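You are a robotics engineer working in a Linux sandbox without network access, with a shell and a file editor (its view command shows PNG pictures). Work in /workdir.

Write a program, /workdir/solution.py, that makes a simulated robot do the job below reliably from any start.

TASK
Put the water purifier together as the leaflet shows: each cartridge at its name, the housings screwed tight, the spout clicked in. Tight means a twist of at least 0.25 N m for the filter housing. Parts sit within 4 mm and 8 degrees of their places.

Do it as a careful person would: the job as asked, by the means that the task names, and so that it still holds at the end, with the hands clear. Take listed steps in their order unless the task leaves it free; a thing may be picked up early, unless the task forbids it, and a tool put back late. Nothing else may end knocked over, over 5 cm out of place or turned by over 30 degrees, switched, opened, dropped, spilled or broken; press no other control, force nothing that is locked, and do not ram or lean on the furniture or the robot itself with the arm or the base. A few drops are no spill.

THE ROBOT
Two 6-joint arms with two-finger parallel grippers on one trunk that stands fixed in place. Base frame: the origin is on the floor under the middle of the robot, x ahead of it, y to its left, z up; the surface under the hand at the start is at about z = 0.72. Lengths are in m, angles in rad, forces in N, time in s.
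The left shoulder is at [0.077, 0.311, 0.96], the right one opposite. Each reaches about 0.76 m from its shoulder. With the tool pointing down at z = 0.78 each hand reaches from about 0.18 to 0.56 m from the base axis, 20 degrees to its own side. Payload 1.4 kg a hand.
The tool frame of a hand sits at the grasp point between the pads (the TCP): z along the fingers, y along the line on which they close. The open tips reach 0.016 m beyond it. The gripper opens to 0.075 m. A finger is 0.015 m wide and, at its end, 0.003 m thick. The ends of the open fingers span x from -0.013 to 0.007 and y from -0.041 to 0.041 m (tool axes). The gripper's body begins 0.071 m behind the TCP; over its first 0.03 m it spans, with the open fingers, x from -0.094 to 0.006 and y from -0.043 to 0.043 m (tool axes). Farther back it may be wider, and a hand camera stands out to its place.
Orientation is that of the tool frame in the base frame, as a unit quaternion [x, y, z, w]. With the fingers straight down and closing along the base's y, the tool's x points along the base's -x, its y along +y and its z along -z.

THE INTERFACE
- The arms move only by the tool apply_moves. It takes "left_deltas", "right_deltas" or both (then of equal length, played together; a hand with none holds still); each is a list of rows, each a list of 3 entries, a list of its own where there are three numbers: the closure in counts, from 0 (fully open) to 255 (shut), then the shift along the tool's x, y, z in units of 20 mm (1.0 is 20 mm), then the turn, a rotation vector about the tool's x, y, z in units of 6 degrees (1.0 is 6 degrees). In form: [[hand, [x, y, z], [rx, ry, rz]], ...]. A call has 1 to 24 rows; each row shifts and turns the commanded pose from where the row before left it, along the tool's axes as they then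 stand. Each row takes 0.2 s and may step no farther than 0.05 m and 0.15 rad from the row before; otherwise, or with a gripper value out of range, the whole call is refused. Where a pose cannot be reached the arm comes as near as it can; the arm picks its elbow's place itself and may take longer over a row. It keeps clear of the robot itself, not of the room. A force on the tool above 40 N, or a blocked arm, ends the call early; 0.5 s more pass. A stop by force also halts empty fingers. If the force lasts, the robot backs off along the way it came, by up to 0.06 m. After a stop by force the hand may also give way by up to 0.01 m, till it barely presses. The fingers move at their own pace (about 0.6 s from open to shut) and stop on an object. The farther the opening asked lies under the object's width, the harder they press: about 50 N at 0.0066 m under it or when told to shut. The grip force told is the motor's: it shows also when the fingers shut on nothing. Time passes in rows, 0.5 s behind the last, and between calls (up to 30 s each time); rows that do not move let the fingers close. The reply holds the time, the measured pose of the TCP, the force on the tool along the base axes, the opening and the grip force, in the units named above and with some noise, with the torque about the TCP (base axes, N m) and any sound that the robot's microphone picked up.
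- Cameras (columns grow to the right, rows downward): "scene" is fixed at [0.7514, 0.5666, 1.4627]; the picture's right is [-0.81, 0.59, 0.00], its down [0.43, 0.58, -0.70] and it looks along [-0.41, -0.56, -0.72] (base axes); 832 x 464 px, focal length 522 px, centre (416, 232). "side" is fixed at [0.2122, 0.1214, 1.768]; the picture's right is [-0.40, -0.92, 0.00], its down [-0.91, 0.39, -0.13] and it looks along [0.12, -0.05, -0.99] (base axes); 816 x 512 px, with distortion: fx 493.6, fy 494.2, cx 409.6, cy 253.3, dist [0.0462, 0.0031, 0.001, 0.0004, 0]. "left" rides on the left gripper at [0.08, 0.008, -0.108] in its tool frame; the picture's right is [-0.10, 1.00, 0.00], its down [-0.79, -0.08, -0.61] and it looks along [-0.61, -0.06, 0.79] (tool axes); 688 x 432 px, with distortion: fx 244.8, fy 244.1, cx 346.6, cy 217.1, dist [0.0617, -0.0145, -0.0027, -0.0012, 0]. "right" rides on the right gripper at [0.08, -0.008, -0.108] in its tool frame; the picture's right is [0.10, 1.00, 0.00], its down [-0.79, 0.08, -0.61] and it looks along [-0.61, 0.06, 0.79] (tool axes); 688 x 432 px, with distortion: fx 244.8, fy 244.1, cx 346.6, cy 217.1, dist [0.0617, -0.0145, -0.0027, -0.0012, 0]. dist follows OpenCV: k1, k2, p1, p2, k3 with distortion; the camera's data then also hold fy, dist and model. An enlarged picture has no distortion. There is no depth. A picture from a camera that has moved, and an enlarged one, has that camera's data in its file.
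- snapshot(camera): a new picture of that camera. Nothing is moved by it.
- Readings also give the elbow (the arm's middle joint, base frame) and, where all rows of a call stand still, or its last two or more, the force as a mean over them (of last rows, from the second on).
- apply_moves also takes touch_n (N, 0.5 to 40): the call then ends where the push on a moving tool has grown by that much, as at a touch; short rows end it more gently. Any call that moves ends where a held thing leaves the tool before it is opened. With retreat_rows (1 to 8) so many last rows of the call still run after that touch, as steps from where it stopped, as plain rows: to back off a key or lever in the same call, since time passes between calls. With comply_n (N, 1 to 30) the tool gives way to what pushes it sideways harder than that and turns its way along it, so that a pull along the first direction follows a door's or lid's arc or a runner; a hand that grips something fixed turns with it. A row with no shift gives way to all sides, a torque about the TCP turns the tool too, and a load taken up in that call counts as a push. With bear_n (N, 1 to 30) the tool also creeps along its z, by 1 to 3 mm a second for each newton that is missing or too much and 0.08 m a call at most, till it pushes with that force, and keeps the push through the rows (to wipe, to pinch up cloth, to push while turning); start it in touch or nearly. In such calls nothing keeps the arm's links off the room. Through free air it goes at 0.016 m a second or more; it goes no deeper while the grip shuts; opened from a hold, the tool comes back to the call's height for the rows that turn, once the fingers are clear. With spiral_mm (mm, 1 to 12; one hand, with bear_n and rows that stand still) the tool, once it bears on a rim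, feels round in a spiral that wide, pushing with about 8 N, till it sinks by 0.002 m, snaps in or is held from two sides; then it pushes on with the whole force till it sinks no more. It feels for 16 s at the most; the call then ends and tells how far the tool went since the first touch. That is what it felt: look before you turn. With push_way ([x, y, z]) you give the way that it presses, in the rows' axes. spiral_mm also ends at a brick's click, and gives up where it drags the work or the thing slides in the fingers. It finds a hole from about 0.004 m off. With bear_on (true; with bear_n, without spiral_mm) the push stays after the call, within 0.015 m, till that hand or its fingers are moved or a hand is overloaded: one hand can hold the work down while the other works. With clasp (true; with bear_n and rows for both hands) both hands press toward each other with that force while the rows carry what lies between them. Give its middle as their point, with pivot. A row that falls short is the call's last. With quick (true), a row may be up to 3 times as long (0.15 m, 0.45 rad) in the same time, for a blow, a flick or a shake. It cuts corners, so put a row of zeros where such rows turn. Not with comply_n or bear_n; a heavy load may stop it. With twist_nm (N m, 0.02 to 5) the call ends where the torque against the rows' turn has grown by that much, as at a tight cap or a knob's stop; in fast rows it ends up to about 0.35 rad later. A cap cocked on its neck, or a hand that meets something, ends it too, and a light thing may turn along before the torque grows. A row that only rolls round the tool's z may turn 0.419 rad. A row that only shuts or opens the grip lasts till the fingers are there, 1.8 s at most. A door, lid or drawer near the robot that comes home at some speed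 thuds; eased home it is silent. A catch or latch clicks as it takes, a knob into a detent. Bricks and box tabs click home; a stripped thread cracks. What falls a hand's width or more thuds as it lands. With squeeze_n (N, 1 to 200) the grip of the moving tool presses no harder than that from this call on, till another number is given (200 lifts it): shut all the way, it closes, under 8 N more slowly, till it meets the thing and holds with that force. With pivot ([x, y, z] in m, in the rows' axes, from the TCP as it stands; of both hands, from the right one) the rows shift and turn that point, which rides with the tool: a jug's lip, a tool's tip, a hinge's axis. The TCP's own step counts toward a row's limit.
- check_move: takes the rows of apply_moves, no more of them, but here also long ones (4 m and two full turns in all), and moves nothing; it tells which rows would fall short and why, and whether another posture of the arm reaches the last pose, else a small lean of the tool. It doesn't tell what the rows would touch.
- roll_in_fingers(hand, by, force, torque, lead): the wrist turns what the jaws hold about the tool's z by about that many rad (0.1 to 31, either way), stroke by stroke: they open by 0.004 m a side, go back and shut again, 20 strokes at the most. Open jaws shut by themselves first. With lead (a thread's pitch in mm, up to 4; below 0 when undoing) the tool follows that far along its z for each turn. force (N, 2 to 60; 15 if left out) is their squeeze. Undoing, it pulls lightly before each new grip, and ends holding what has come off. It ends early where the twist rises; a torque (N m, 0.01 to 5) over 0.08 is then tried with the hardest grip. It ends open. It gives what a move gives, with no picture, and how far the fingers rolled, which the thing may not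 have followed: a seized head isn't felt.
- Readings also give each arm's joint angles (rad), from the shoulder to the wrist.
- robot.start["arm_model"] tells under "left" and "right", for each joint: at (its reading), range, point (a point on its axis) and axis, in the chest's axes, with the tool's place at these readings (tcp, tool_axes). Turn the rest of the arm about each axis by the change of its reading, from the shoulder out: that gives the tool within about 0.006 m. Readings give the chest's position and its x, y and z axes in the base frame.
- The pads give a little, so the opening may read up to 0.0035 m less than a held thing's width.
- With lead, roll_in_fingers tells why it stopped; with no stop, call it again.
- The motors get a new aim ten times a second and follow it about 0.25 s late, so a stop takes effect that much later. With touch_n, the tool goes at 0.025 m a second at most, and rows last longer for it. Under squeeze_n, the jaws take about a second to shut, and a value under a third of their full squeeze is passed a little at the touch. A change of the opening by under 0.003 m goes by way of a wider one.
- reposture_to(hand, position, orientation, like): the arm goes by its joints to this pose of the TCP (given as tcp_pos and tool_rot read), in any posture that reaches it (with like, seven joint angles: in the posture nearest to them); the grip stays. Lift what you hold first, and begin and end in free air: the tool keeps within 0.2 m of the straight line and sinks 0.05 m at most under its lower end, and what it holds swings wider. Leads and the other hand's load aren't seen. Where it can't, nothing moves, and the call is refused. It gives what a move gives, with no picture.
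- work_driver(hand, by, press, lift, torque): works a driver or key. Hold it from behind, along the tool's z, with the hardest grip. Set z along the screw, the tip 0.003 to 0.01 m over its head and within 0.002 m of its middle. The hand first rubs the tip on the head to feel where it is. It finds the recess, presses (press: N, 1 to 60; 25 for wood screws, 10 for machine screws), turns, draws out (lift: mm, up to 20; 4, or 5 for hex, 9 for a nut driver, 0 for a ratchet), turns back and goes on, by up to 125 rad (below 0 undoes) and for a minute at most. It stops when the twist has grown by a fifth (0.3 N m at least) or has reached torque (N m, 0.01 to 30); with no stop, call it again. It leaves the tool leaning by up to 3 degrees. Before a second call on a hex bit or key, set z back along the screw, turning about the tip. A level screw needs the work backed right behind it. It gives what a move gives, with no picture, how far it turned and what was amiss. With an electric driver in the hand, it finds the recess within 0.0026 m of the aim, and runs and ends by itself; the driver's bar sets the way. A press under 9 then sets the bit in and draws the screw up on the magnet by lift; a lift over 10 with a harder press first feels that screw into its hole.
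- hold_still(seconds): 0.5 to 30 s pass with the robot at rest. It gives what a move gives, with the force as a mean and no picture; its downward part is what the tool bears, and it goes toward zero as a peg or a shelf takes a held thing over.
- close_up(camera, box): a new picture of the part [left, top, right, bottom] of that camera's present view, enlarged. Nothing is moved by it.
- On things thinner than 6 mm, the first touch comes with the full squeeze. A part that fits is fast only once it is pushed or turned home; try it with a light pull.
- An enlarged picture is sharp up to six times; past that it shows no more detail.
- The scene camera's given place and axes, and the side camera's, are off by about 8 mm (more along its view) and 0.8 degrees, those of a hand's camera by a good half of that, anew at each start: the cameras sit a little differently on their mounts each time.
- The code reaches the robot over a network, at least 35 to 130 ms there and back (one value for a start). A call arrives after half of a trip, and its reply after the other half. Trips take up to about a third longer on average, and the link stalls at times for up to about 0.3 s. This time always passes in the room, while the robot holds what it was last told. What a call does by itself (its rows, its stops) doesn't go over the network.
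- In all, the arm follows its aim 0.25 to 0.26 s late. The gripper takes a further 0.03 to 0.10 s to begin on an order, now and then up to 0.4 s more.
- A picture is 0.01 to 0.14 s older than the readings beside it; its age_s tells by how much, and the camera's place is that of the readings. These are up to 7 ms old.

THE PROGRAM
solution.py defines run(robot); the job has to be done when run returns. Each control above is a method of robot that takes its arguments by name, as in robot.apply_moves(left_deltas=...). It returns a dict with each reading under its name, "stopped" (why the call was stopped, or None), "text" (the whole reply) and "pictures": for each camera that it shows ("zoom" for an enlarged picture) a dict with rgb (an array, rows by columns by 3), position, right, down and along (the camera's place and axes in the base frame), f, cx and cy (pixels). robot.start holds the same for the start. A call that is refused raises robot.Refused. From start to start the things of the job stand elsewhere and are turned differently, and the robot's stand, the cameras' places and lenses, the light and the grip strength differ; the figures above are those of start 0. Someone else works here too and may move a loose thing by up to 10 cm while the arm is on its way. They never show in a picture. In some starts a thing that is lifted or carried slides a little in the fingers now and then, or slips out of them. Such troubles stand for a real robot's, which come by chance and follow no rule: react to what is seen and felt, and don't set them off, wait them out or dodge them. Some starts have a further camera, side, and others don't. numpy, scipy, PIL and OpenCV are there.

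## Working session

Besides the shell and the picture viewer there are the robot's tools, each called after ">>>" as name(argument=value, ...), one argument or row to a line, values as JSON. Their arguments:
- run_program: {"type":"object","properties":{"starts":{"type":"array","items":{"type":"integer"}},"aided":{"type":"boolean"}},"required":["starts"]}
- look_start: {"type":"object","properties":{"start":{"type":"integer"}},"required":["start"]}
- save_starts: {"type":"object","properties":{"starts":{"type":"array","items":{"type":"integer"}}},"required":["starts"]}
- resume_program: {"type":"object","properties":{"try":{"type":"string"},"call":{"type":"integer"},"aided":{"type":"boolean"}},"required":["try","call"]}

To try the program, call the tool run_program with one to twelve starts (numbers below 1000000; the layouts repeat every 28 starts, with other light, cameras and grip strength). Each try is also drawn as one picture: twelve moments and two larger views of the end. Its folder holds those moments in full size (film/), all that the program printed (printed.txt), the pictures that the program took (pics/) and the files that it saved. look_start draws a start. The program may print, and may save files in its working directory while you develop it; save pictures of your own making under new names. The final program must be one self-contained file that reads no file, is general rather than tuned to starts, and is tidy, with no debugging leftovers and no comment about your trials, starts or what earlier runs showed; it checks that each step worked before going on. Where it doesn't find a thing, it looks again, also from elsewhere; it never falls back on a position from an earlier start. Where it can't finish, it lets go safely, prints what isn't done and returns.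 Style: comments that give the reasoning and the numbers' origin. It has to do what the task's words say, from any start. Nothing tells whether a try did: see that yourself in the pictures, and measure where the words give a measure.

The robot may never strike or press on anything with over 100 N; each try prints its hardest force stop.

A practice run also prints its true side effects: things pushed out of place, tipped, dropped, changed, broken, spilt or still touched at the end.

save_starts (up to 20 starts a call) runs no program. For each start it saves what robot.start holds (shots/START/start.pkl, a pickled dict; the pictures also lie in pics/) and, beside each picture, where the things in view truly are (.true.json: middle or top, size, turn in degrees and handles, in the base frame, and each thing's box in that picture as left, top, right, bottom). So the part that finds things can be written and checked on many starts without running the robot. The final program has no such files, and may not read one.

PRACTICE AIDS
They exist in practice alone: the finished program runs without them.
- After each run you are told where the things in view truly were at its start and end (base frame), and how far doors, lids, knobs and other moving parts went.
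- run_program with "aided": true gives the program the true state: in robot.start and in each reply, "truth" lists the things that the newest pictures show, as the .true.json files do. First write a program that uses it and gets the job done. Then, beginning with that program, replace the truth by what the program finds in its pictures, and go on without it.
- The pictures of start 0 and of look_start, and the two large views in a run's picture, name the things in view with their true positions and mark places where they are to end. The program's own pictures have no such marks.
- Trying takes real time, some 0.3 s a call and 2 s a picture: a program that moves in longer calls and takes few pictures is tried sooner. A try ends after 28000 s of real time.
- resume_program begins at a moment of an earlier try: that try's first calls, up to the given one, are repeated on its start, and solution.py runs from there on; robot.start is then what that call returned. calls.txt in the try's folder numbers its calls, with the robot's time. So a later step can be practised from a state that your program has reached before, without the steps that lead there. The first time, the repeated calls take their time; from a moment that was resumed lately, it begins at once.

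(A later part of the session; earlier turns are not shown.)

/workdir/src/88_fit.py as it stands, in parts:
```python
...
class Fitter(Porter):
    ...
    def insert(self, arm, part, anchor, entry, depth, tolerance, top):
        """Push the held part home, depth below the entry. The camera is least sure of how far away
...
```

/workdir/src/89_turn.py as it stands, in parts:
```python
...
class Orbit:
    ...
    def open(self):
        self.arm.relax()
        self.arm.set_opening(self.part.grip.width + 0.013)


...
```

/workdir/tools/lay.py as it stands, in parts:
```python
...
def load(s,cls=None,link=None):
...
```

```bash
cd /workdir; cat > tools/nt.sh <<'E'
#!/bin/sh
# notes of a run between two call numbers
awk -v a=$2 -v b=$3 '$1+0>=a && $1+0<=b' /workdir/runs/$1/notes.txt | cut -c1-${4:-170}
E
chmod +x tools/nt.sh; tools/nt.sh 026_start0 209 228 | grep -v "^[0-9]*   surprise"; tools/nt.sh 026_start0 256 264;  tools/nt.sh 026_start0 321 328; python3 - <<'E'
import pickle
for r,ns in (('026_start0',(352,375)),('026_start11',(274,348))):
    L=pickle.load(open(f'/workdir/runs/{r}/log.pkl','rb'))
    for n in ns:
        for l in L[n-2:n+1]:
            if 'reach' in l.get('res',{}).get('text',''): print(r,l['n'],l['name'],[t for t in l['res']['text'].split('\n') if 'reach' in t or 'joint ang' in t or 'tcp' in t])
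E
```

```text
209 observe base None
209 observe sediment cartridge (0.93 212)
209 examine sediment cartridge ((0.9255 1 0 25)) 1 [ 0.248 -0.098  0.801] [-0.  0.  1.]
209 SITS sediment cartridge [-0.359 -0.3   -0.327] [-0.046  0.013]
209 wall 650 robot 551
209 ===== fit the end plug at neck 3 334.5
209 PLAN end plug 0.3675 left 20 True [ 0.4   -0.026  0.84 ] 1 0
209 travel left 2 6 5 [0.45  0.117 0.785]
211 observe end plug None
211 observe end plug None
211 observe end plug None
211 observe end plug None
211 examine end plug ((0 0 53 120) (0 0 117 150) (0 0 180 180) (0 0 53 180)) 1 [0.464 0.11  0.737] [0.799 0.    0.602]
211 observe end plug (0.91 86)
211 examine end plug ((0.9147 1 0 -6)) 1 [0.464 0.11  0.733] [-0.002  0.01   1.   ]
211 observe end plug (0.91 87)
219 settle [1.9 0.  2. ] -> [ 1.   1.5 -0.3] [ 0.068 -0.02   0.297] 6
220 gripped end plug 0.0138 19.4
221 travel left 1 2 1 [ 0.398 -0.024  0.902]
223 held end plug (0.93 25 [-10.2 -84.4  10.3  -9.2   0.5  10.8])
223 observe base (0.84 165)
227 settle [-1.4 -0.7  0.9] -> [-1.6 -1.6  1.7] [ 0.196 -0.382 -0.243] 3
228 held end plug (0.76 42 [ -22.  -337.7   -2.1   -2.     0.4   -6.8])
228 observe mineral cartridge (0.89 157)
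228 ALIGN end plug [-1.2 -1.9 10.9] [-14.5  12.3] 2
228 TROUBLE a place is out of reach
228 PLAN end plug 1.438 left 20 False [0.384 0.072 0.72 ] 1 0
228 travel left 1 3 2 [0.381 0.074 0.793]
256 observe spout (0.86 256)
256 observe spout (0.87 158)
256 observe spout (0.76 96)
256 observe spout (0.81 127)
256 observe spout (0.86 94)
256 examine spout ((0.8372 5 1 -90)) 5 [ 0.32  -0.347  0.853] [ 0.    -0.023  1.   ]
256 PLAN end plug 0.3699 right 20 True [ 0.4   -0.026  0.84 ] 1 0
256 travel right 1 5 5 [0.368 0.063 0.785]
258 observe end plug None
258 observe end plug None
258 observe end plug None
258 observe end plug None
258 examine end plug ((0 0 53 180) (0 0 53 -90) (0 0 117 -150) (0 0 53 -120)) 1 [0.379 0.072 0.737] [0.799 0.    0.602]
258 observe end plug (0.94 93)
258 examine end plug ((0.9392 1 0 6)) 1 [0.379 0.072 0.733] [ 0.009 -0.007  1.   ]
258 observe end plug (0.94 94)
258   surprise 2.5 shift [ 1.5  0.5 -2.8]
262 settle [-1.7 -0.8  1.4] -> [-1.3  1.8 -0.2] [ 0.015 -0.118  0.058] 2
263 gripped end plug 0.0266 16.5
264 TROUBLE the fingers missed the end plug
264 travel right 6 6 1 [ 0.3 -0.4  1. ]
321 observe base (0.98 39)
321   surprise 4 shift [ 2.7  1.5 -1.1]
321 observe end plug (0.97 99)
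321 examine end plug ((0.9704 1 0 25)) 1 [ 0.399 -0.026  0.853] [-0.  0.  1.]
321 SITS end plug [ 0.8  0.1 -1.3] [-0.568 -0.09 ]
321 wall 982 robot 834
321 ===== fit the end plug at neck 2 540.8
321 PLAN end plug 0.4108 right 10 True [ 0.323 -0.062  0.84 ] 1 0
321 travel right 1 6 5 [0.22  0.091 0.787]
323 observe end plug None
323 observe end plug None
323 observe end plug None
323 observe end plug None
323 examine end plug ((0 0 53 -150) (0 0 53 -120) (0 0 53 -90) (0 0 53 -60)) 1 [0.222 0.098 0.737] [0.799 0.    0.602]
323 observe end plug (0.95 76)
323 examine end plug ((0.9498 1 0 -4)) 1 [0.222 0.098 0.734] [-0.002 -0.005  1.   ]
323 observe end plug (0.95 76)
323   surprise 2.2 shift [1.5 0.2 1.6]
326 settle [-1.2 -0.6 -1.1] -> [-0.178  0.826 -0.46 ] [-0.004 -0.209 -0.045] 1
327 gripped end plug 0.0264 16.9
328 TROUBLE the fingers missed the end plug
328 travel right 6 6 1 [ 0.3 -0.4  1. ]
026_start0 351 apply_moves ['left_tcp_pos: [0.3017, 0.4158, 1.0128]', 'left_joint angles: [-0.447, 0.079, 0.0, 1.602, 1.374, 1.571, -0.003]', 'right_tcp_pos: [0.2118, 0.1163, 0.8521]', 'right_joint angles: [1.213, 0.681, 0.0, 1.408, 0.813, 1.532, -0.07]', "right hand out of reach, approached as far as the arm can: row 21 (row 21: the arm would meet the robot's body; short by 0.005 m and 0.0 rad)"]
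026_start0 374 apply_moves ['left_tcp_pos: [0.3022, 0.4157, 1.0124]', 'left_joint angles: [-0.445, 0.082, 0.0, 1.599, 1.375, 1.571, -0.007]', 'right_tcp_pos: [0.2117, 0.1152, 0.8547]', 'right_joint angles: [1.216, 0.667, 0.0, 1.421, 0.808, 1.529, -0.124]', "right hand out of reach, approached as far as the arm can: row 22 (row 22: the arm would meet the robot's body; short by 0.005 m and 0.0 rad)"]
026_start11 273 apply_moves ['left_tcp_pos: [0.305, 0.4114, 1.0124]', 'left_joint angles: [-0.424, 0.101, 0.0, 1.581, 1.391, 1.585, 0.038]', 'right_tcp_pos: [0.2182, 0.1207, 0.7927]', 'right_joint angles: [1.114, 0.881, 0.0, 1.318, 1.042, 1.066, -1.895]', "right hand out of reach, approached as far as the arm can: row 7 (row 7: the arm would meet the robot's body; short by 0.004 m and 0.0 rad)"]
026_start11 347 apply_moves ['left_tcp_pos: [0.3003, 0.4152, 1.0116]', 'left_joint angles: [-0.435, 0.072, 0.0, 1.614, 1.367, 1.59, 0.0]', 'right_tcp_pos: [0.2086, 0.1053, 0.8688]', 'right_joint angles: [1.124, 0.464, 0.0, 1.728, 0.595, 1.122, -0.909]', "right hand out of reach, approached as far as the arm can: row 24 (row 24: the arm would meet the robot's body; short by 0.02 m and 0.0 rad)"]
```

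```bash
cd /workdir; for s in 6 5; do echo "#### $s"; grep -E "=====|TROUBLE|STOPPED|CRASH|ORBIT|STROKE|TIGHT|SITS" runs/026_start$s/notes.txt | cut -c1-130 | awk '/STROKE/{s=s" "$3$4;next}{if(s)print "   STROKES"s; s=""; print}'; done
```

```text
#### 6
23 ===== fit the seal ring at neck 3 70.2
52 SITS seal ring [-0.132 -0.267  0.648] [0.239 0.075]
52 ===== fit the seal ring at neck 2 113.8
59 TROUBLE the fingers missed the seal ring
105 SITS seal ring [-0.176 -0.611  0.652] [0.216 0.235]
105 ===== fit the seal ring at neck 1 220.3
135 SITS seal ring [ 0.202 -0.363  0.373] [0.086 0.291]
135 ===== fit the mineral cartridge at neck 3 259.8
161 SITS mineral cartridge [-0.63  -0.659 -0.574] [-0.147 -0.114]
161 ===== fit the carbon cartridge at neck 2 301.6
188 SITS carbon cartridge [-2.2  0.   0.3] [-0.312 -0.102]
188 ===== fit the sediment cartridge at neck 1 344.5
213 SITS sediment cartridge [ 0.97  -0.344 -0.322] [-0.014  0.139]
213 ===== fit the end plug at neck 3 384.5
243 SITS end plug [-0.47  -0.508  0.466] [-0.424 -0.696]
243 ===== fit the end plug at neck 2 432.5
269 SITS end plug [-0.1 -1.   0.6] [-0.315 -0.839]
269 ===== fit the end plug at neck 1 470.6
271 TROUBLE the end plug is not where it was
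321 SITS end plug [-0.091 -0.901  0.352] [ 0.017 -0.398]
321 ===== fit the housing at neck 3 572.7
352 SITS housing [-0.503 -0.348  0.104] [0.381 0.706]
352 ===== tighten the housing at neck 3 626.8
352 ORBIT right 10 0.15 [220.   0. 120.] 1.236
   STROKES 219.5False 438.9False 658.4False 877.7False
403 STOPPED apply_moves stopped in row 20 (right hand): the torque grew by the amount asked; the commanded pose is now the measure
   STROKES 1091True
410 TIGHT? 0.04 -0.1524 0.09 [-0.16  0.32  0.33] 0.0505
411 TIGHT? 0.06 -0.309 0.09 [-0.12  0.26  0.6 ] 0.0505
416 SITS housing [-0.1  0.3 -1.6] [-0.078  0.478]
416 ===== fit the housing at neck 2 824.9
467 SITS housing [ 0.04  -0.398  0.071] [0.069 0.623]
467 ===== tighten the housing at neck 2 916.3
467 ORBIT left 10 0 [180. -40.  70.] 1.063
   STROKES 220False 439.7False 659.4False 879.4False
520 STOPPED apply_moves stopped in row 6 (left hand): the torque grew by the amount asked; the commanded pose is now the measured 
   STROKES 1067True
527 TIGHT? 0.04 -0.5208 0.08 [-0.12 -0.21  0.11] 0.0502
528 TIGHT? 0.06 -1.92 0.08 [-0.07 -0.15  0.1 ] 0.0502
529 TIGHT? 0.08 -2.748 0.08 [-0.2  -0.21  0.08] 0.0502
530 TIGHT? 0.1 -4.27 0.08 [-0.14 -0.11  0.14] 0.0502
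531 TIGHT? 0.12 -5.09 0.08 [-0.18 -0.1   0.11] 0.0502
532 TIGHT? 0.14 -6.416 0.08 [-0.24 -0.18  0.1 ] 0.0502
537 STOPPED apply_moves stopped in row 9 (left hand): the torque grew by the amount asked; the commanded pose is now the measured 
   STROKES 1097True
543 TIGHT? 0.04 -0.2415 0.03 [0.01 0.14 0.33] 0.05
544 TIGHT? 0.06 -0.7292 0.03 [0.02 0.14 0.44] 0.05
550 SITS housing [ 0.025  0.16  -0.968] [0.179 0.293]
550 ===== fit the housing at neck 1 1136
672 TROUBLE the housing does not get to its place
731 SITS housing [-0.202 -0.156 -0.149] [0.056 0.543]
731 ===== tighten the housing at neck 1 1645
731 ORBIT left 0 0 [200. -30. 190.] 0.895
   STROKES 229.3False 458.1False 686.9False
769 STOPPED apply_moves stopped in row 10 (left hand): the torque grew by the amount asked; the commanded pose is now the measured
   STROKES 727.9True
775 TIGHT? 0.04 -0.3015 0.07 [0.03 0.   0.08] 0.0502
776 TIGHT? 0.06 -1.064 0.07 [0.03 0.42 0.06] 0.0502
777 TIGHT? 0.08 -2.451 0.07 [-0.07  0.1   0.08] 0.0502
778 TIGHT? 0.1 -3.145 0.07 [-0.1   0.32  0.07] 0.0502
779 TIGHT? 0.12 -4.358 0.07 [-0.03  0.32  0.11] 0.0502
780 TIGHT? 0.14 -5.695 0.07 [-0.07  0.12  0.11] 0.0502
   STROKES 956.1False
795 STOPPED apply_moves stopped in row 4 (left hand): the torque grew by the amount asked; the commanded pose is now the measured 
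   STROKES 986.1True
801 TIGHT? 0.04 -0.8638 0.04 [-0.04  0.49  0.11] 0.0496
802 TIGHT? 0.06 -1.906 0.04 [-0.01  0.34  0.08] 0.0496
803 TIGHT? 0.08 -3.125 0.04 [-0.15  0.36  0.08] 0.0496
804 TIGHT? 0.1 -3.687 0.04 [-0.01  0.47  0.1 ] 0.0496
805 TIGHT? 0.12 -5.196 0.04 [-0.14  0.05  0.12] 0.0496
806 TIGHT? 0.14 -6.103 0.04 [-0.08  0.4   0.08] 0.0496
   STROKES 1120True
820 TIGHT? 0.04 -0.2611 0.06 [-0.04  0.01  0.33] 0.0504
821 TIGHT? 0.06 -0.2755 0.06 [-0.03  0.15  0.44] 0.0504
822 TIGHT? 0.08 -0.5059 0.06 [-0.04 -0.27  0.62] 0.0504
829 SITS housing [ 0.2 -0.  -1.1] [0.084 0.536]
829 ===== click the spout in 1884
857 TROUBLE a place is out of reach
859 TROUBLE a place is out of reach
861 TROUBLE a place is out of reach
863 TROUBLE a place is out of reach
865 TROUBLE a place is out of reach
#### 5
53 ===== fit the seal ring at neck 1 138
82 SITS seal ring [ 0.222 -0.026  0.602] [-0.161  0.01 ]
82 ===== fit the seal ring at neck 2 181.4
106 SITS seal ring [ 0.313 -0.127  0.304] [-0.008 -0.014]
106 ===== fit the seal ring at neck 3 216.8
143 SITS seal ring [0.937 0.148 0.445] [ 0.002 -0.055]
143 ===== fit the sediment cartridge at neck 1 262.9
182 SITS sediment cartridge [-0.7 -1.1 -0.1] [ 0.141 -0.126]
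182 ===== fit the carbon cartridge at neck 2 318.2
215 SITS carbon cartridge [ 1.3 -1.1 -1. ] [ 0.226 -0.039]
215 ===== fit the mineral cartridge at neck 3 365.5
238 SITS mineral cartridge [ 1.7 -1.2  0.1] [ 0.331 -0.068]
238 ===== fit the end plug at neck 1 403.4
295 SITS end plug [ 0.088 -0.584  0.077] [ 0.49  -0.009]
295 ===== fit the end plug at neck 2 478.7
333 TROUBLE the end plug does not come to rest over its place
406 TROUBLE the end plug is not to be seen
495 SITS end plug [0.8 0.5 1.9] [-1.2 -0.6]
495 ===== fit the end plug at neck 3 928.3
526 SITS end plug [1.6 0.1 0.6] [0.791 0.156]
526 ===== fit the housing at neck 1 976.7
552 SITS housing [ 0.186 -0.211 -0.118] [-0.363 -0.692]
552 ===== tighten the housing at neck 1 1028
552 ORBIT right 10 0.15 [350. 130. 250.] 1.22
   STROKES 219.5False 438.8False 658.4False 877.6False 1094True
609 TIGHT? 0.04 -0.1946 0.06 [ 0.05 -0.03  0.36] 0.051
610 TIGHT? 0.06 -0.4122 0.06 [ 0.12 -0.13  0.51] 0.051
615 SITS housing [ 0.  -0.3 -1.4] [-0.101 -0.185]
615 ===== fit the housing at neck 2 1219
680 TROUBLE the housing does not come to rest over its place
739 SITS housing [-0.5 -0.2 -1.3] [-0.702 -0.128]
739 ===== tighten the housing at neck 2 1449
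739 ORBIT left 0 0 [300.  70. 290.] 0.9559
747 STOPPED apply_moves stopped in row 4 (left hand): the torque grew by the amount asked; the commanded pose is now the measured 
   STROKES 30True
753 TIGHT? 0.04 0.01018 0.07 [ 0.01 -0.06 -0.01] 0.05
754 TIGHT? 0.06 -0.1833 0.07 [0.01 0.02 0.07] 0.05
755 TIGHT? 0.08 -1.383 0.07 [0.   0.03 0.1 ] 0.0499
756 TIGHT? 0.1 -2.556 0.07 [-0.02  0.06  0.09] 0.0499
757 TIGHT? 0.12 -3.357 0.07 [0.08 0.42 0.09] 0.0499
758 TIGHT? 0.14 -4.442 0.07 [0.   0.27 0.08] 0.0499
   STROKES 256.8False
773 STOPPED apply_moves stopped in row 15 (left hand): the torque grew by the amount asked; the commanded pose is now the measured
   STROKES 315.6True
779 TIGHT? 0.04 -0.03314 0.08 [ 0.01 -0.06 -0.02] 0.05
780 TIGHT? 0.06 0.07733 0.08 [-0.03 -0.16  0.11] 0.05
781 TIGHT? 0.08 -0.8265 0.08 [-0.08 -0.06  0.07] 0.05
782 TIGHT? 0.1 -1.963 0.08 [-0.01  0.09  0.08] 0.05
783 TIGHT? 0.12 -3.22 0.08 [-0.09 -0.08  0.13] 0.05
784 TIGHT? 0.14 -4.293 0.08 [0.03 0.15 0.08] 0.05
789 STOPPED apply_moves stopped in row 5 (left hand): the torque grew by the amount asked; the commanded pose is now the measured 
   STROKES 345.6True
795 TIGHT? 0.04 -0.5855 0.11 [ 0.02 -0.07  0.04] 0.0501
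796 TIGHT? 0.06 -0.6448 0.11 [-0.04  0.06  0.08] 0.0501
797 TIGHT? 0.08 -1.956 0.11 [0.1  0.29 0.12] 0.0501
798 TIGHT? 0.1 -3.03 0.11 [-0.04  0.2   0.06] 0.0501
799 TIGHT? 0.12 -4.238 0.11 [-0.05  0.21  0.08] 0.0501
800 TIGHT? 0.14 -5.028 0.11 [-0.03  0.19  0.12] 0.0501
   STROKES 573.3False
815 STOPPED apply_moves stopped in row 5 (left hand): the torque grew by the amount asked; the commanded pose is now the measured 
   STROKES 603.3True
821 TIGHT? 0.04 -0.1389 0.05 [-0.02 -0.21  0.04] 0.0502
822 TIGHT? 0.06 0.06758 0.05 [ 0.   -0.21  0.12] 0.0502
823 TIGHT? 0.08 -0.8854 0.05 [0.   0.1  0.11] 0.0502
824 TIGHT? 0.1 -1.687 0.05 [0.08 0.27 0.12] 0.0502
825 TIGHT? 0.12 -3.036 0.05 [0.21 0.46 0.05] 0.0502
826 TIGHT? 0.14 -4.424 0.05 [0.03 0.22 0.12] 0.0502
831 STOPPED apply_moves stopped in row 8 (left hand): the torque grew by the amount asked; the commanded pose is now the measured 
   STROKES 633.3True
837 TIGHT? 0.04 -0.06945 0.04 [-0.14 -0.05  0.03] 0.0503
838 TIGHT? 0.06 -0.1473 0.04 [-0.05 -0.14  0.07] 0.0503
839 TIGHT? 0.08 -0.929 0.04 [-0.07  0.38  0.12] 0.0503
840 TIGHT? 0.1 -1.791 0.04 [0.19 0.32 0.11] 0.0503
841 TIGHT? 0.12 -3.179 0.04 [0.14 0.59 0.05] 0.0503
842 TIGHT? 0.14 -3.971 0.04 [0.11 0.33 0.11] 0.0503
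847 STOPPED apply_moves stopped in row 6 (left hand): the torque grew by the amount asked; the commanded pose is now the measured 
   STROKES 663.3True
853 TIGHT? 0.04 -0.2883 0.07 [-0.03 -0.08  0.06] 0.05
854 TIGHT? 0.06 -0.3068 0.07 [-0.06  0.01  0.14] 0.05
855 TIGHT? 0.08 -1.441 0.07 [0.01 0.38 0.12] 0.05
856 TIGHT? 0.1 -2.474 0.07 [0.24 0.55 0.07] 0.05
857 TIGHT? 0.12 -3.917 0.07 [-0.1   0.23  0.1 ] 0.05
858 TIGHT? 0.14 -4.38 0.07 [0.23 0.59 0.09] 0.05
863 STOPPED apply_moves stopped in row 5 (left hand): the torque grew by the amount asked; the commanded pose is now the measured 
   STROKES 693.3True
869 TIGHT? 0.04 -0.0006803 0.04 [ 0.07 -0.12  0.05] 0.0503
870 TIGHT? 0.06 -0.2608 0.04 [-0.07 -0.14  0.09] 0.0503
871 TIGHT? 0.08 -1.102 0.04 [ 0.06 -0.06  0.13] 0.0503
872 TIGHT? 0.1 -2.31 0.04 [0.11 0.24 0.11] 0.0503
873 TIGHT? 0.12 -3.589 0.04 [-0.03  0.01  0.11] 0.0503
874 TIGHT? 0.14 -4.505 0.04 [0.14 0.3  0.11] 0.0503
879 STOPPED apply_moves stopped in row 5 (left hand): the torque grew by the amount asked; the commanded pose is now the measured 
   STROKES 723.3True
885 TIGHT? 0.04 -0.1824 0.06 [-0.07 -0.39  0.14] 0.0499
886 TIGHT? 0.06 -0.6867 0.06 [ 0.03 -0.09  0.09] 0.0499
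887 TIGHT? 0.08 -1.707 0.06 [0.17 0.22 0.1 ] 0.0499
888 TIGHT? 0.1 -2.986 0.06 [0.01 0.13 0.08] 0.0499
889 TIGHT? 0.12 -3.941 0.06 [0.27 0.43 0.1 ] 0.0499
890 TIGHT? 0.14 -5.555 0.06 [-0.09 -0.11  0.13] 0.0499
   STROKES 950.2False
905 STOPPED apply_moves stopped in row 7 (left hand): the torque grew by the amount asked; the commanded pose is now the measured 
   STROKES 980.2True
911 TIGHT? 0.04 -0.535 0.06 [-0.24 -0.43  0.09] 0.0501
912 TIGHT? 0.06 -0.6792 0.06 [0.1  0.2  0.11] 0.0501
913 TIGHT? 0.08 -1.857 0.06 [0.25 0.54 0.05] 0.0501
914 TIGHT? 0.1 -3.028 0.06 [0.23 0.47 0.09] 0.0501
915 TIGHT? 0.12 -4.377 0.06 [-0.05  0.23  0.09] 0.0501
916 TIGHT? 0.14 -5.12 0.06 [0.23 0.56 0.06] 0.0501
921 STOPPED apply_moves stopped in row 6 (left hand): the torque grew by the amount asked; the commanded pose is now the measured 
   STROKES 1010True
927 TIGHT? 0.04 -0.3013 0.06 [-0.02 -0.26  0.08] 0.0498
928 TIGHT? 0.06 -0.7741 0.06 [0.09 0.3  0.07] 0.0498
929 TIGHT? 0.08 -1.599 0.06 [0.23 0.41 0.07] 0.0498
930 TIGHT? 0.1 -3.255 0.06 [-0.05  0.09  0.09] 0.0498
931 TIGHT? 0.12 -3.854 0.06 [0.37 0.71 0.08] 0.0498
932 TIGHT? 0.14 -5.457 0.06 [-0.07  0.12  0.07] 0.0498
937 STOPPED apply_moves stopped in row 5 (left hand): the torque grew by the amount asked; the commanded pose is now the measured 
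   STROKES 1040True
943 TIGHT? 0.04 -0.399 0.05 [-0.35 -0.35  0.07] 0.0505
944 TIGHT? 0.06 -0.3144 0.05 [ 0.02 -0.05  0.11] 0.0505
945 TIGHT? 0.08 -0.8686 0.05 [0.23 0.62 0.06] 0.0505
946 TIGHT? 0.1 -2.682 0.05 [-0.21 -0.12  0.1 ] 0.0505
947 TIGHT? 0.12 -3.255 0.05 [0.26 0.36 0.09] 0.0505
948 TIGHT? 0.14 -4.974 0.05 [-0.18 -0.11  0.12] 0.0505
953 STOPPED apply_moves stopped in row 5 (left hand): the torque grew by the amount asked; the commanded pose is now the measured 
   STROKES 1070True
959 TIGHT? 0.04 -0.8007 0.04 [-0.29 -0.49  0.11] 0.0499
960 TIGHT? 0.06 -0.8159 0.04 [0.11 0.1  0.1 ] 0.0499
961 TIGHT? 0.08 -2.391 0.04 [-0.13  0.06  0.09] 0.0499
962 TIGHT? 0.1 -2.918 0.04 [0.15 0.24 0.09] 0.0499
963 TIGHT? 0.12 -4.033 0.04 [0.15 0.36 0.09] 0.0499
964 TIGHT? 0.14 -5.724 0.04 [-0.18 -0.18  0.11] 0.0499
969 STOPPED apply_moves stopped in row 5 (left hand): the torque grew by the amount asked; the commanded pose is now the measured 
   STROKES 1100True
975 TIGHT? 0.04 -0.3793 0.03 [-0.12 -0.23  0.09] 0.0503
976 TIGHT? 0.06 -0.6559 0.03 [0.21 0.44 0.08] 0.0503
977 TIGHT? 0.08 -2.025 0.03 [0.   0.17 0.08] 0.0503
978 TIGHT? 0.1 -2.647 0.03 [0.19 0.57 0.08] 0.0503
979 TIGHT? 0.12 -4.233 0.03 [-0.09  0.07  0.12] 0.0503
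980 TIGHT? 0.14 -4.963 0.03 [0.18 0.55 0.1 ] 0.0503
985 STOPPED apply_moves stopped in row 6 (left hand): the torque grew by the amount asked; the commanded pose is now the measured 
   STROKES 1130True
991 TIGHT? 0.04 -0.4102 0.05 [-0.23 -0.36  0.07] 0.0498
992 TIGHT? 0.06 -0.4476 0.05 [0.1  0.23 0.09] 0.0498
993 TIGHT? 0.08 -0.9712 0.05 [0.39 0.7  0.05] 0.0498
994 TIGHT? 0.1 -1.895 0.05 [0.4  0.87 0.06] 0.0498
995 TIGHT? 0.12 -3.274 0.05 [0.42 0.85 0.08] 0.0498
996 TIGHT? 0.14 -4.941 0.05 [-0.06  0.16  0.11] 0.0498
1001 STOPPED apply_moves stopped in row 5 (left hand): the torque grew by the amount asked; the commanded pose is now the measured
   STROKES 1160True
1007 TIGHT? 0.04 -0.334 0.04 [-0.28 -0.31  0.09] 0.0503
1008 TIGHT? 0.06 -0.2639 0.04 [-0.06 -0.17  0.13] 0.0503
1009 TIGHT? 0.08 -1.503 0.04 [-0.17 -0.1   0.09] 0.0503
1010 TIGHT? 0.1 -2.713 0.04 [-0.12 -0.1   0.06] 0.0503
1011 TIGHT? 0.12 -3.515 0.04 [0.13 0.28 0.11] 0.0503
1012 TIGHT? 0.14 -4.716 0.04 [-0.03 -0.09  0.12] 0.0503
1017 STOPPED apply_moves stopped in row 5 (left hand): the torque grew by the amount asked; the commanded pose is now the measured
   STROKES 1190True
1023 TIGHT? 0.04 -0.2421 0.07 [0.02 0.   0.08] 0.0499
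1024 TIGHT? 0.06 -0.6269 0.07 [0.08 0.23 0.1 ] 0.0499
1025 TIGHT? 0.08 -1.724 0.07 [0.12 0.3  0.09] 0.0499
1026 TIGHT? 0.1 -2.825 0.07 [0.06 0.21 0.1 ] 0.0499
1027 TIGHT? 0.12 -4.497 0.07 [0.01 0.13 0.11] 0.0499
1028 TIGHT? 0.14 -5.758 0.07 [-0.02  0.07  0.13] 0.0499
   STROKES 1415True
1045 TIGHT? 0.04 -0.4219 0.06 [-0.24 -0.45  0.11] 0.0502
1046 TIGHT? 0.06 -0.1876 0.06 [-0.11 -0.54  0.31] 0.0502
1047 TIGHT? 0.08 -0.285 0.06 [-0.09 -0.54  0.48] 0.0502
1052 SITS housing [ 0.1 -0.1 -1.4] [ 0.159 -0.22 ]
1052 ===== fit the housing at neck 3 1987
1106 SITS housing [-0.  -0.3 -1.3] [ 0.02  -0.716]
1106 ===== tighten the housing at neck 3 2080
1106 ORBIT left 0 0 [300.  70. 210.] 0.883
1124 STOPPED apply_moves stopped in row 4 (left hand): the torque grew by the amount asked; the commanded pose is now the measured
   STROKES 30True
1130 TIGHT? 0.04 -0.1119 0.11 [0.08 0.01 0.08] 0.0502
1131 TIGHT? 0.06 -0.7022 0.11 [0.22 0.07 0.12] 0.0502
1132 TIGHT? 0.08 -1.391 0.11 [0.16 0.48 0.08] 0.0502
1133 TIGHT? 0.1 -2.87 0.11 [0.15 0.18 0.12] 0.0502
1134 TIGHT? 0.12 -3.672 0.11 [0.22 0.57 0.08] 0.0502
1135 TIGHT? 0.14 -5.109 0.11 [0.24 0.26 0.06] 0.0502
   STROKES 257.1False
1150 STOPPED apply_moves stopped in row 4 (left hand): the torque grew by the amount asked; the commanded pose is now the measured
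   STROKES 287.1True
1156 TIGHT? 0.04 -0.4033 0.09 [0.04 0.23 0.07] 0.0496
1157 TIGHT? 0.06 -0.1593 0.09 [0.06 0.21 0.08] 0.0496
1158 TIGHT? 0.08 -1.07 0.09 [0.03 0.57 0.11] 0.0496
1159 TIGHT? 0.1 -1.475 0.09 [0.31 0.87 0.08] 0.0496
1160 TIGHT? 0.12 -3.17 0.09 [0.2  0.84 0.08] 0.0496
1161 TIGHT? 0.14 -4.638 0.09 [-0.04  0.32  0.1 ] 0.0496
1166 STOPPED apply_moves stopped in row 8 (left hand): the torque grew by the amount asked; the commanded pose is now the measured
   STROKES 317.1True
1172 TIGHT? 0.04 -0.3767 0.07 [-0.08 -0.3   0.02] 0.0496
1173 TIGHT? 0.06 -0.4256 0.07 [-0.13 -0.29  0.12] 0.0496
1174 TIGHT? 0.08 -1.344 0.07 [-0.01 -0.06  0.11] 0.0496
1175 TIGHT? 0.1 -2.405 0.07 [-0.05  0.19  0.09] 0.0496
1176 TIGHT? 0.12 -3.515 0.07 [0.06 0.17 0.08] 0.0496
1177 TIGHT? 0.14 -4.718 0.07 [0.12 0.17 0.13] 0.0496
1182 STOPPED apply_moves stopped in row 4 (left hand): the torque grew by the amount asked; the commanded pose is now the measured
   STROKES 347.1True
1188 TIGHT? 0.04 -0.5116 0.07 [-0.08 -0.26  0.06] 0.0503
1189 TIGHT? 0.06 -0.3092 0.07 [-0.09 -0.25  0.1 ] 0.0503
1190 TIGHT? 0.08 -1.23 0.07 [-0.07  0.05  0.12] 0.0503
1191 TIGHT? 0.1 -1.973 0.07 [0.14 0.46 0.06] 0.0503
1192 TIGHT? 0.12 -3.146 0.07 [0.1  0.37 0.07] 0.0503
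1193 TIGHT? 0.14 -4.266 0.07 [0.14 0.54 0.08] 0.0503
1198 STOPPED apply_moves stopped in row 6 (left hand): the torque grew by the amount asked; the commanded pose is now the measured
   STROKES 377.1True
1204 TIGHT? 0.04 -0.366 0.04 [-0.06 -0.17  0.01] 0.0499
1205 TIGHT? 0.06 -0.5781 0.04 [-0.18 -0.24  0.14] 0.0499
1206 TIGHT? 0.08 -0.8961 0.04 [-0.07  0.07  0.12] 0.0499
1207 TIGHT? 0.1 -2.442 0.04 [0.03 0.54 0.1 ] 0.0499
1208 TIGHT? 0.12 -3.553 0.04 [0.03 0.04 0.09] 0.0499
1209 TIGHT? 0.14 -4.788 0.04 [0.01 0.17 0.08] 0.0499
   STROKES 604.5False
1224 STOPPED apply_moves stopped in row 4 (left hand): the torque grew by the amount asked; the commanded pose is now the measured
   STROKES 634.5True
1230 TIGHT? 0.04 -0.3348 0.08 [-0.07 -0.36  0.1 ] 0.0503
1231 TIGHT? 0.06 -0.4261 0.08 [-0.04 -0.27  0.15] 0.0503
1232 TIGHT? 0.08 -1.62 0.08 [-0.14 -0.31  0.11] 0.0503
1233 TIGHT? 0.1 -2.722 0.08 [-0.07 -0.1   0.11] 0.0503
1234 TIGHT? 0.12 -4.513 0.08 [-0.27 -0.57  0.12] 0.0503
1235 TIGHT? 0.14 -5.075 0.08 [-0.16 -0.27  0.09] 0.0503
1240 STOPPED apply_moves stopped in row 7 (left hand): the torque grew by the amount asked; the commanded pose is now the measured
   STROKES 664.5True
1246 TIGHT? 0.04 -0.1308 0.07 [ 0.07 -0.12  0.04] 0.0503
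1247 TIGHT? 0.06 -0.3025 0.07 [ 0.01 -0.18  0.1 ] 0.0503
1248 TIGHT? 0.08 -1.596 0.07 [0.16 0.11 0.09] 0.0503
1249 TIGHT? 0.1 -2.912 0.07 [-0.04 -0.19  0.12] 0.0503
1250 TIGHT? 0.12 -3.819 0.07 [0.13 0.16 0.1 ] 0.0503
1251 TIGHT? 0.14 -5.11 0.07 [-0.03 -0.17  0.09] 0.0503
   STROKES 891.3False
1266 STOPPED apply_moves stopped in row 5 (left hand): the torque grew by the amount asked; the commanded pose is now the measured
   STROKES 921.3True
1272 TIGHT? 0.04 -0.6864 0.06 [-0.21 -0.6   0.08] 0.05
1273 TIGHT? 0.06 -1.491 0.06 [-0.25 -0.66  0.16] 0.05
1274 TIGHT? 0.08 -2.476 0.06 [-0.3  -0.71  0.17] 0.05
1275 TIGHT? 0.1 -3.632 0.06 [-0.22 -0.27  0.08] 0.05
1276 TIGHT? 0.12 -5.012 0.06 [-0.21 -0.66  0.14] 0.05
1277 TIGHT? 0.14 -6.144 0.06 [-0.32 -0.52  0.15] 0.05
1282 STOPPED apply_moves stopped in row 12 (left hand): the torque grew by the amount asked; the commanded pose is now the measure
   STROKES 951.3True
1288 TIGHT? 0.04 -0.1658 0.09 [-0.16 -0.37  0.09] 0.0498
1289 TIGHT? 0.06 -0.5939 0.09 [0.12 0.27 0.09] 0.0498
1290 TIGHT? 0.08 -2.141 0.09 [0.08 0.28 0.12] 0.0498
1291 TIGHT? 0.1 -3.167 0.09 [0.15 0.32 0.08] 0.0498
1292 TIGHT? 0.12 -4.094 0.09 [0.17 0.43 0.08] 0.0498
1293 TIGHT? 0.14 -5.077 0.09 [0.32 0.65 0.09] 0.0498
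1298 STOPPED apply_moves stopped in row 6 (left hand): the torque grew by the amount asked; the commanded pose is now the measured
   STROKES 981.3True
1304 TIGHT? 0.04 -0.7697 0.05 [-0.09 -0.03  0.12] 0.0502
1305 TIGHT? 0.06 -0.9434 0.05 [0.04 0.13 0.09] 0.0502
1306 TIGHT? 0.08 -2.321 0.05 [-0.09 -0.04  0.06] 0.0502
1307 TIGHT? 0.1 -3.505 0.05 [-0.24 -0.28  0.12] 0.0502
1308 TIGHT? 0.12 -4.456 0.05 [-0.07  0.06  0.08] 0.0502
1309 TIGHT? 0.14 -5.631 0.05 [-0.08 -0.08  0.09] 0.0502
1314 STOPPED apply_moves stopped in row 5 (left hand): the torque grew by the amount asked; the commanded pose is now the measured
   STROKES 1011True
1320 TIGHT? 0.04 -0.1924 0.06 [-0.14 -0.27  0.12] 0.0496
1321 TIGHT? 0.06 -1.154 0.06 [-0.04 -0.01  0.09] 0.0496
1322 TIGHT? 0.08 -2.629 0.06 [-0.1  -0.08  0.1 ] 0.0496
1323 TIGHT? 0.1 -4.07 0.06 [-0.29 -0.66  0.11] 0.0496
1324 TIGHT? 0.12 -4.592 0.06 [0.01 0.   0.1 ] 0.0496
1325 TIGHT? 0.14 -5.891 0.06 [-0.03  0.    0.09] 0.0496
1330 STOPPED apply_moves stopped in row 9 (left hand): the torque grew by the amount asked; the commanded pose is now the measured
   STROKES 1041True
1336 TIGHT? 0.04 -0.2918 0.05 [-0.09 -0.19  0.15] 0.0499
1337 TIGHT? 0.06 -0.9135 0.05 [0.04 0.2  0.08] 0.0499
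1338 TIGHT? 0.08 -2.303 0.05 [-0.07 -0.11  0.11] 0.0499
1339 TIGHT? 0.1 -3.285 0.05 [-0.03 -0.05  0.08] 0.0499
1340 TIGHT? 0.12 -4.492 0.05 [-0.04  0.06  0.09] 0.0499
1341 TIGHT? 0.14 -5.664 0.05 [-0.01  0.15  0.07] 0.0499
1346 STOPPED apply_moves stopped in row 13 (left hand): the torque grew by the amount asked; the commanded pose is now the measure
   STROKES 1071True
1352 TIGHT? 0.04 -0.2681 0.06 [0.13 0.29 0.1 ] 0.0499
1353 TIGHT? 0.06 -0.971 0.06 [0.18 0.47 0.12] 0.0499
1354 TIGHT? 0.08 -2.69 0.06 [-0.03 -0.01  0.09] 0.0499
1355 TIGHT? 0.1 -3.49 0.06 [0.03 0.17 0.12] 0.0499
1356 TIGHT? 0.12 -4.561 0.06 [0.09 0.38 0.11] 0.0499
1357 TIGHT? 0.14 -5.998 0.06 [0.11 0.09 0.08] 0.0499
1362 STOPPED apply_moves stopped in row 5 (left hand): the torque grew by the amount asked; the commanded pose is now the measured
   STROKES 1101True
1368 TIGHT? 0.04 -0.5332 0.06 [0.05 0.22 0.07] 0.05
1369 TIGHT? 0.06 -1.041 0.06 [0.19 0.56 0.1 ] 0.05
1370 TIGHT? 0.08 -2.401 0.06 [0.09 0.61 0.09] 0.05
1371 TIGHT? 0.1 -3.618 0.06 [-0.09 -0.14  0.11] 0.05
1372 TIGHT? 0.12 -5.093 0.06 [0.1  0.41 0.11] 0.05
1373 TIGHT? 0.14 -6.208 0.06 [-0.05 -0.06  0.11] 0.05
1382 STOPPED apply_moves stopped in row 6 (left hand): the torque grew by the amount asked; the commanded pose is now the measured
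   STROKES 1293True
1389 TIGHT? 0.04 -0.6257 0.09 [-0.13 -0.39  0.22] 0.0499
1390 TIGHT? 0.06 -1.17 0.09 [0.02 0.06 0.23] 0.0499
1391 TIGHT? 0.08 -1.676 0.09 [0.06 0.39 0.23] 0.0499
1392 TIGHT? 0.1 -2.624 0.09 [0.07 0.32 0.29] 0.0499
1393 TIGHT? 0.12 -3.713 0.09 [-0.12 -0.12  0.38] 0.0499
1394 TIGHT? 0.14 -4.375 0.09 [0.15 0.26 0.39] 0.0499
1399 STOPPED apply_moves stopped in row 4 (left hand): the torque grew by the amount asked; the commanded pose is now the measured
   STROKES 1323True
1405 TIGHT? 0.04 -0.6805 0.07 [-0.07 -0.31  0.24] 0.0502
1406 TIGHT? 0.06 -0.6196 0.07 [ 0.   -0.3   0.31] 0.0502
1407 TIGHT? 0.08 -1.269 0.07 [-0.14 -0.37  0.54] 0.0502
1412 SITS housing [ 0.1 -0.1 -1.3] [-0.016  0.007]
1412 ===== click the spout in 2620
1539 TROUBLE the spout does not get to its place
1651 TROUBLE the spout does not get to its place
1741 TROUBLE the base is not where it should be
1755 TROUBLE the base is not where it should be
1792 TROUBLE the base is not where it should be
```

```bash
cd /workdir; cat tools/mos.py; python3 - <<'E'
import sys; sys.path.insert(0,'tools')
import cv2,numpy as np
ims=[cv2.imread(f'runs/026_start0/fit_{n:04d}.jpg') for n in (211,223,228,323)]
print([i.shape for i in ims])
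cv2.imwrite('view/a.png',np.vstack([np.hstack(ims[:2]),np.hstack(ims[2:])]))
E
```

```text
import sys,cv2,numpy as np
def mosaic(ims,out,cols=2,labels=None,w=None):
    ims=[cv2.imread(i) if isinstance(i,str) else i for i in ims]
    h0,w0=ims[0].shape[:2]
    if w: h0,w0=int(h0*w/w0),w
    ims=[cv2.resize(i,(w0,h0),interpolation=cv2.INTER_AREA) for i in ims]
    if labels:
        for i,l in zip(ims,labels): cv2.putText(i,str(l),(4,16),0,0.55,(0,0,0),3); cv2.putText(i,str(l),(4,16),0,0.55,(0,255,255),1)
    while len(ims)%cols: ims.append(np.zeros_like(ims[0]))
    cv2.imwrite(out,np.vstack([np.hstack(ims[i:i+cols]) for i in range(0,len(ims),cols)]))
if __name__=='__main__':
    fs=sys.argv[3:]; c=int(sys.argv[2])
    mosaic(fs,sys.argv[1],c,[f.split('/')[-1] for f in fs],w=min(688,1800//c))
[(433, 688, 3), (433, 688, 3), (433, 688, 3), (433, 688, 3)]
```

View /workdir/view/a.png

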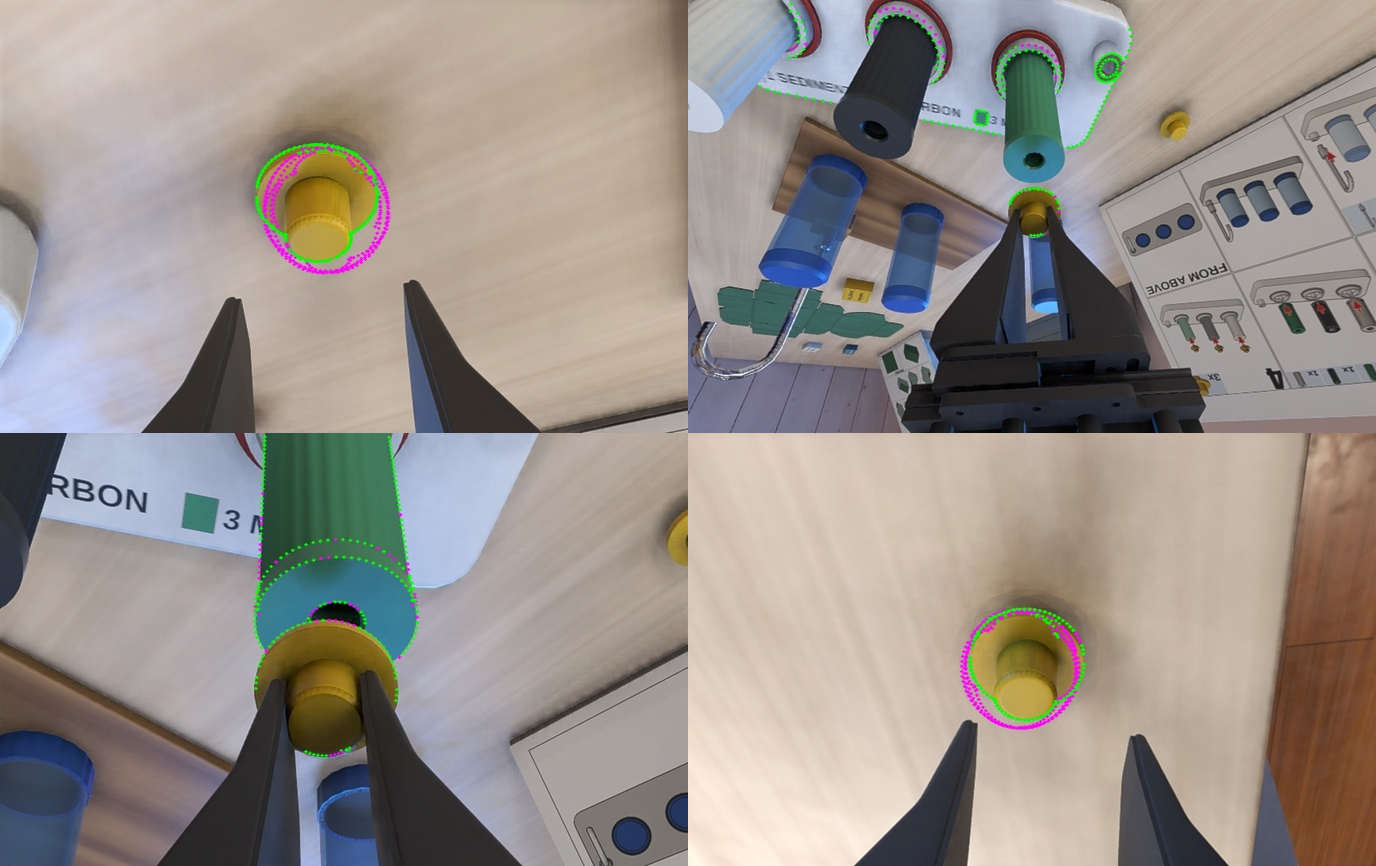

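```bash
cd /workdir; for s in 0 11 6 5; do echo "## $s"; grep -E "^[0-9]+ (held end|ALIGN end|PUSH end|gripped end)" runs/026_start$s/notes.txt | sed 's/end plug //' | cut -c1-90 | head -42; done
```

```text
## 0
220 gripped 0.0138 19.4
223 held (0.93 25 [-10.2 -84.4  10.3  -9.2   0.5  10.8])
228 held (0.76 42 [ -22.  -337.7   -2.1   -2.     0.4   -6.8])
228 ALIGN [-1.2 -1.9 10.9] [-14.5  12.3] 2
230 held (0.93 57 [ 12.4 -52.    6.4  -0.5  -0.3  -1.6])
263 gripped 0.0266 16.5
293 gripped 0.0143 17.5
296 held (0.89 31 [ -2.5 -62.3   3.7  -3.5   0.6   0.5])
306 held (0.93 64 [ 2.9 26.2 -4.   1.6 -0.5 -2.1])
306 ALIGN [-1.2 -0.3  4.3] [1.  1.2] 2
312 held (0.94 65 [-0.2 -3.4  0.3  0.2  0.  -0.1])
312 ALIGN [-1.7  0.5  2.5] [-0.859 -0.463] 2
315 held (0.94 65 [-3.7  1.7  4.9 -0.1  0.1  0.3])
315 ALIGN [ 0.1 -0.1  2.7] [-1.1 -0.5] 2
316 PUSH 0.008 [  0.6  -0.5 -10. ] [0.8 0.7 2. ]
317 PUSH 0.0125 [ -0.9   2.2 -13. ] [ 0.1 -1.4  6.7]
327 gripped 0.0264 16.9
408 gripped 0.0267 16
## 11
228 gripped 0.0139 17.3
231 held (0.74 25 [  0.8 -24.3  -1.1  -1.3   0.   -0.9])
235 held (0.73 49 [ 2.  -1.3 -2.7  0.7 -0.3 -0.8])
235 ALIGN [-0.2  0.2  4.8] [-0.129  0.205] 2
236 PUSH 0.008 [-1.2  0.4 -2.3] [ 1.8 -2.1  7.3]
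239 held (0.71 48 [-4.3  8.   5.8  0.2  0.4  0.5])
239 ALIGN [-1.6 -0.6  4.9] [ 0.322 -0.002] 2
248 held (0.68 46 [-18.8  20.1  27.9  -1.3   0.4   3.2])
248 ALIGN [ 0.9 -1.2 -1. ] [-0.3 -2. ] 2
253 held (0.71 49 [ 12.4 -19.7 -23.4   0.8  -0.5  -3.4])
253 ALIGN [-4.  -0.9  5. ] [-0.3  1.5] 2
261 held (0.69 47 [-3.6 15.7  5.3  0.4  0.3  0.4])
261 ALIGN [-0.8 -0.1  3. ] [ 0.222 -0.522] 2
264 held (0.69 46 [-1.7  1.   3.2  0.  -0.3  0. ])
264 ALIGN [-0.4 -0.2  3.1] [ 0.002 -0.717] 2
265 PUSH 0.008 [  0.9   0.6 -11.3] [ 7.6 -5.9  1.1]
266 PUSH 0.0125 [  0.5   0.  -11.4] [ 7.  -6.1  2. ]
## 6
220 gripped 0.014 16.8
223 held (0.74 23 [  0.4 -23.1  -0.6  -0.8  -1.4  -0.5])
230 held (0.75 50 [ 5.9  0.7 -8.   0.6 -0.2 -0.4])
230 ALIGN [-1.3 -2.8  2.6] [0.265 0.241] 2
233 held (0.7 46 [ 0.2 -0.5  1.8 -0.1 -0.1  0. ])
233 ALIGN [-0.9  0.5  3.5] [-0.153 -0.438] 2
237 held (0.7 46 [-0.  -3.9 -0.1  0.   0.2 -0.2])
237 ALIGN [-0.1 -0.1  4.2] [-0.57  -0.159] 2
238 PUSH 0.008 [ 0.3  0.2 -7.3] [ 1.5 -1.3  2.4]
239 PUSH 0.0125 [  0.4   0.  -10.1] [-0.1  0.   2.6]
251 gripped 0.0143 15.9
254 held (0.84 26 [-7.9 -1.9 11.5 -1.1 -1.1  0.3])
259 held (0.91 60 [-9.5 12.4 12.6  0.8  0.2 -0.9])
259 ALIGN [-0.7 -1.8  2.7] [ 0.367 -0.853] 2
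261 held (0.86 59 [-6.3 -1.5  9.7  0.4 -0.5 -0.2])
261 ALIGN [-0.6  0.3  3.5] [-0.2 -1.8] 2
263 held (0.91 61 [ 2.2 -5.3 -3.3 -0.3  0.6  0.1])
263 ALIGN [-0.1 -0.1  3.7] [-0.5 -1.4] 2
264 PUSH 0.008 [ 0.1  0.5 -8.9] [ 0.4 -0.3  2.6]
265 PUSH 0.0125 [  1.    0.1 -11.8] [ 0.  -1.3  4.4]
301 gripped 0.0143 16.8
304 held (0.91 29 [-0.5 74.3 -0.   0.7 -1.   1.1])
313 held (0.87 55 [-11.   -3.9  11.1  -0.1   0.   -1. ])
313 ALIGN [-0.   0.6  2.4] [-0.335 -0.821] 2
315 held (0.86 55 [-3.8 -0.5  4.   0.5  0.  -0.2])
315 ALIGN [-0.2  0.   2.7] [-0.409 -0.885] 2
316 PUSH 0.008 [ 0.3 -0.2 -7.2] [ 0.2 -1.8  2.3]
317 PUSH 0.0125 [  0.2  -0.4 -10.9] [ 0.2 -0.8  2.5]
## 5
244 gripped 0.0139 17.7
247 held (0.81 25 [  9.   -7.  -12.4   0.    0.1  -1.1])
257 held (0.77 54 [  9.6   0.7 -13.3  -0.1  -0.4   0.4])
257 ALIGN [-0.4  1.   1.6] [0.817 0.804] 2
266 held (0.75 52 [-5.2  4.6  7.4  0.   0.3  0.6])
266 ALIGN [1.9 2.3 1.7] [-0.076 -0.362] 2
275 held (0.77 53 [-1.7 -5.1  2.3 -0.9 -0.3 -0.5])
275 ALIGN [1.8 1.3 5.3] [-0.682  0.172] 2
282 held (0.76 53 [ 0.375  0.176 -0.489  0.498 -0.103 -0.23 ])
282 ALIGN [0.3 0.8 3.4] [-0.138  0.298] 2
289 held (0.76 53 [-1.1  3.8  1.6  0.6  0.1  0. ])
289 ALIGN [-0.1  0.5  3.3] [0.154 0.229] 2
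290 PUSH 0.008 [ 0.6 -2.1 -7.6] [ 5.8 -4.7  0.5]
291 PUSH 0.0125 [ 1.5 -1.8 -9.6] [ 7.1 -6.1  3.3]
301 gripped 0.014 15.8
304 held (0.9 26 [ 6.5 60.1 -6.4 -1.6 -0.2  4.2])
310 held (0.78 50 [  9.4  -4.9 -13.3   0.5   0.   -2. ])
310 ALIGN [-0.5  0.6  4.8] [0.484 0.753] 2
312 held (0.8 53 [ 3.5 24.6 -3.2  0.5 -0.3 -0. ])
312 ALIGN [-0.5  0.5  4.9] [1.7 0.2] 2
320 held (0.85 46 [  -4.3 -130.     3.2   -1.6    0.4   -0.5])
320 ALIGN [2.1 0.7 5.9] [-6.  5.] 2
328 held (0.75 49 [ 36.9  97.6 -35.3   1.2  -1.2   0.6])
328 ALIGN [-0.4  2.   3.2] [ 5.7 -1. ] 2
333 held (0.81 51 [-10.3   8.4   9.2  -0.    0.6   0.3])
333 ALIGN [1.8 1.7 3. ] [ 0.161 -0.241] 2
336 held (0.75 53 [-1.8 -0.5  1.5  0.3 -0.1  0. ])
368 gripped 0.0138 15.9
371 held (0.83 24 [  0.7 -18.6  -0.9  -1.4   0.3  -0.6])
379 held (0.74 49 [ 1.2  4.1 -1.6  0.4 -0.  -0. ])
379 ALIGN [2.  2.2 1.9] [ 0.182 -0.424] 2
388 held (0.7 46 [ 3.6  0.7 -5.1  0.3 -0.4 -0.5])
388 ALIGN [-1.2  0.9  3.3] [0.983 0.426] 2
391 held (0.75 51 [-5.6  1.9 10.   0.1  0.3  0.4])
391 ALIGN [-0.   0.3  3.4] [0.541 0.141] 2
392 PUSH 0.008 [ 0.  -1.4 -5.9] [ 2.3 -0.5  0.9]
393 PUSH 0.0125 [  0.2  -0.6 -11.4] [-1.1  0.4  2.2]
505 gripped 0.0142 17.4
508 held (0.85 28 [-25.4 -50.5  53.9  -2.2   1.1   0.1])
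512 held (0.93 75 [ 24.1  29.6 -54.    0.6  -1.   -1.2])
512 ALIGN [-0.5 -2.1  2.7] [2.9 1.4] 2
517 held (0.9 72 [ 0.299  0.253 -0.708 -0.079  0.354  0.603])
```

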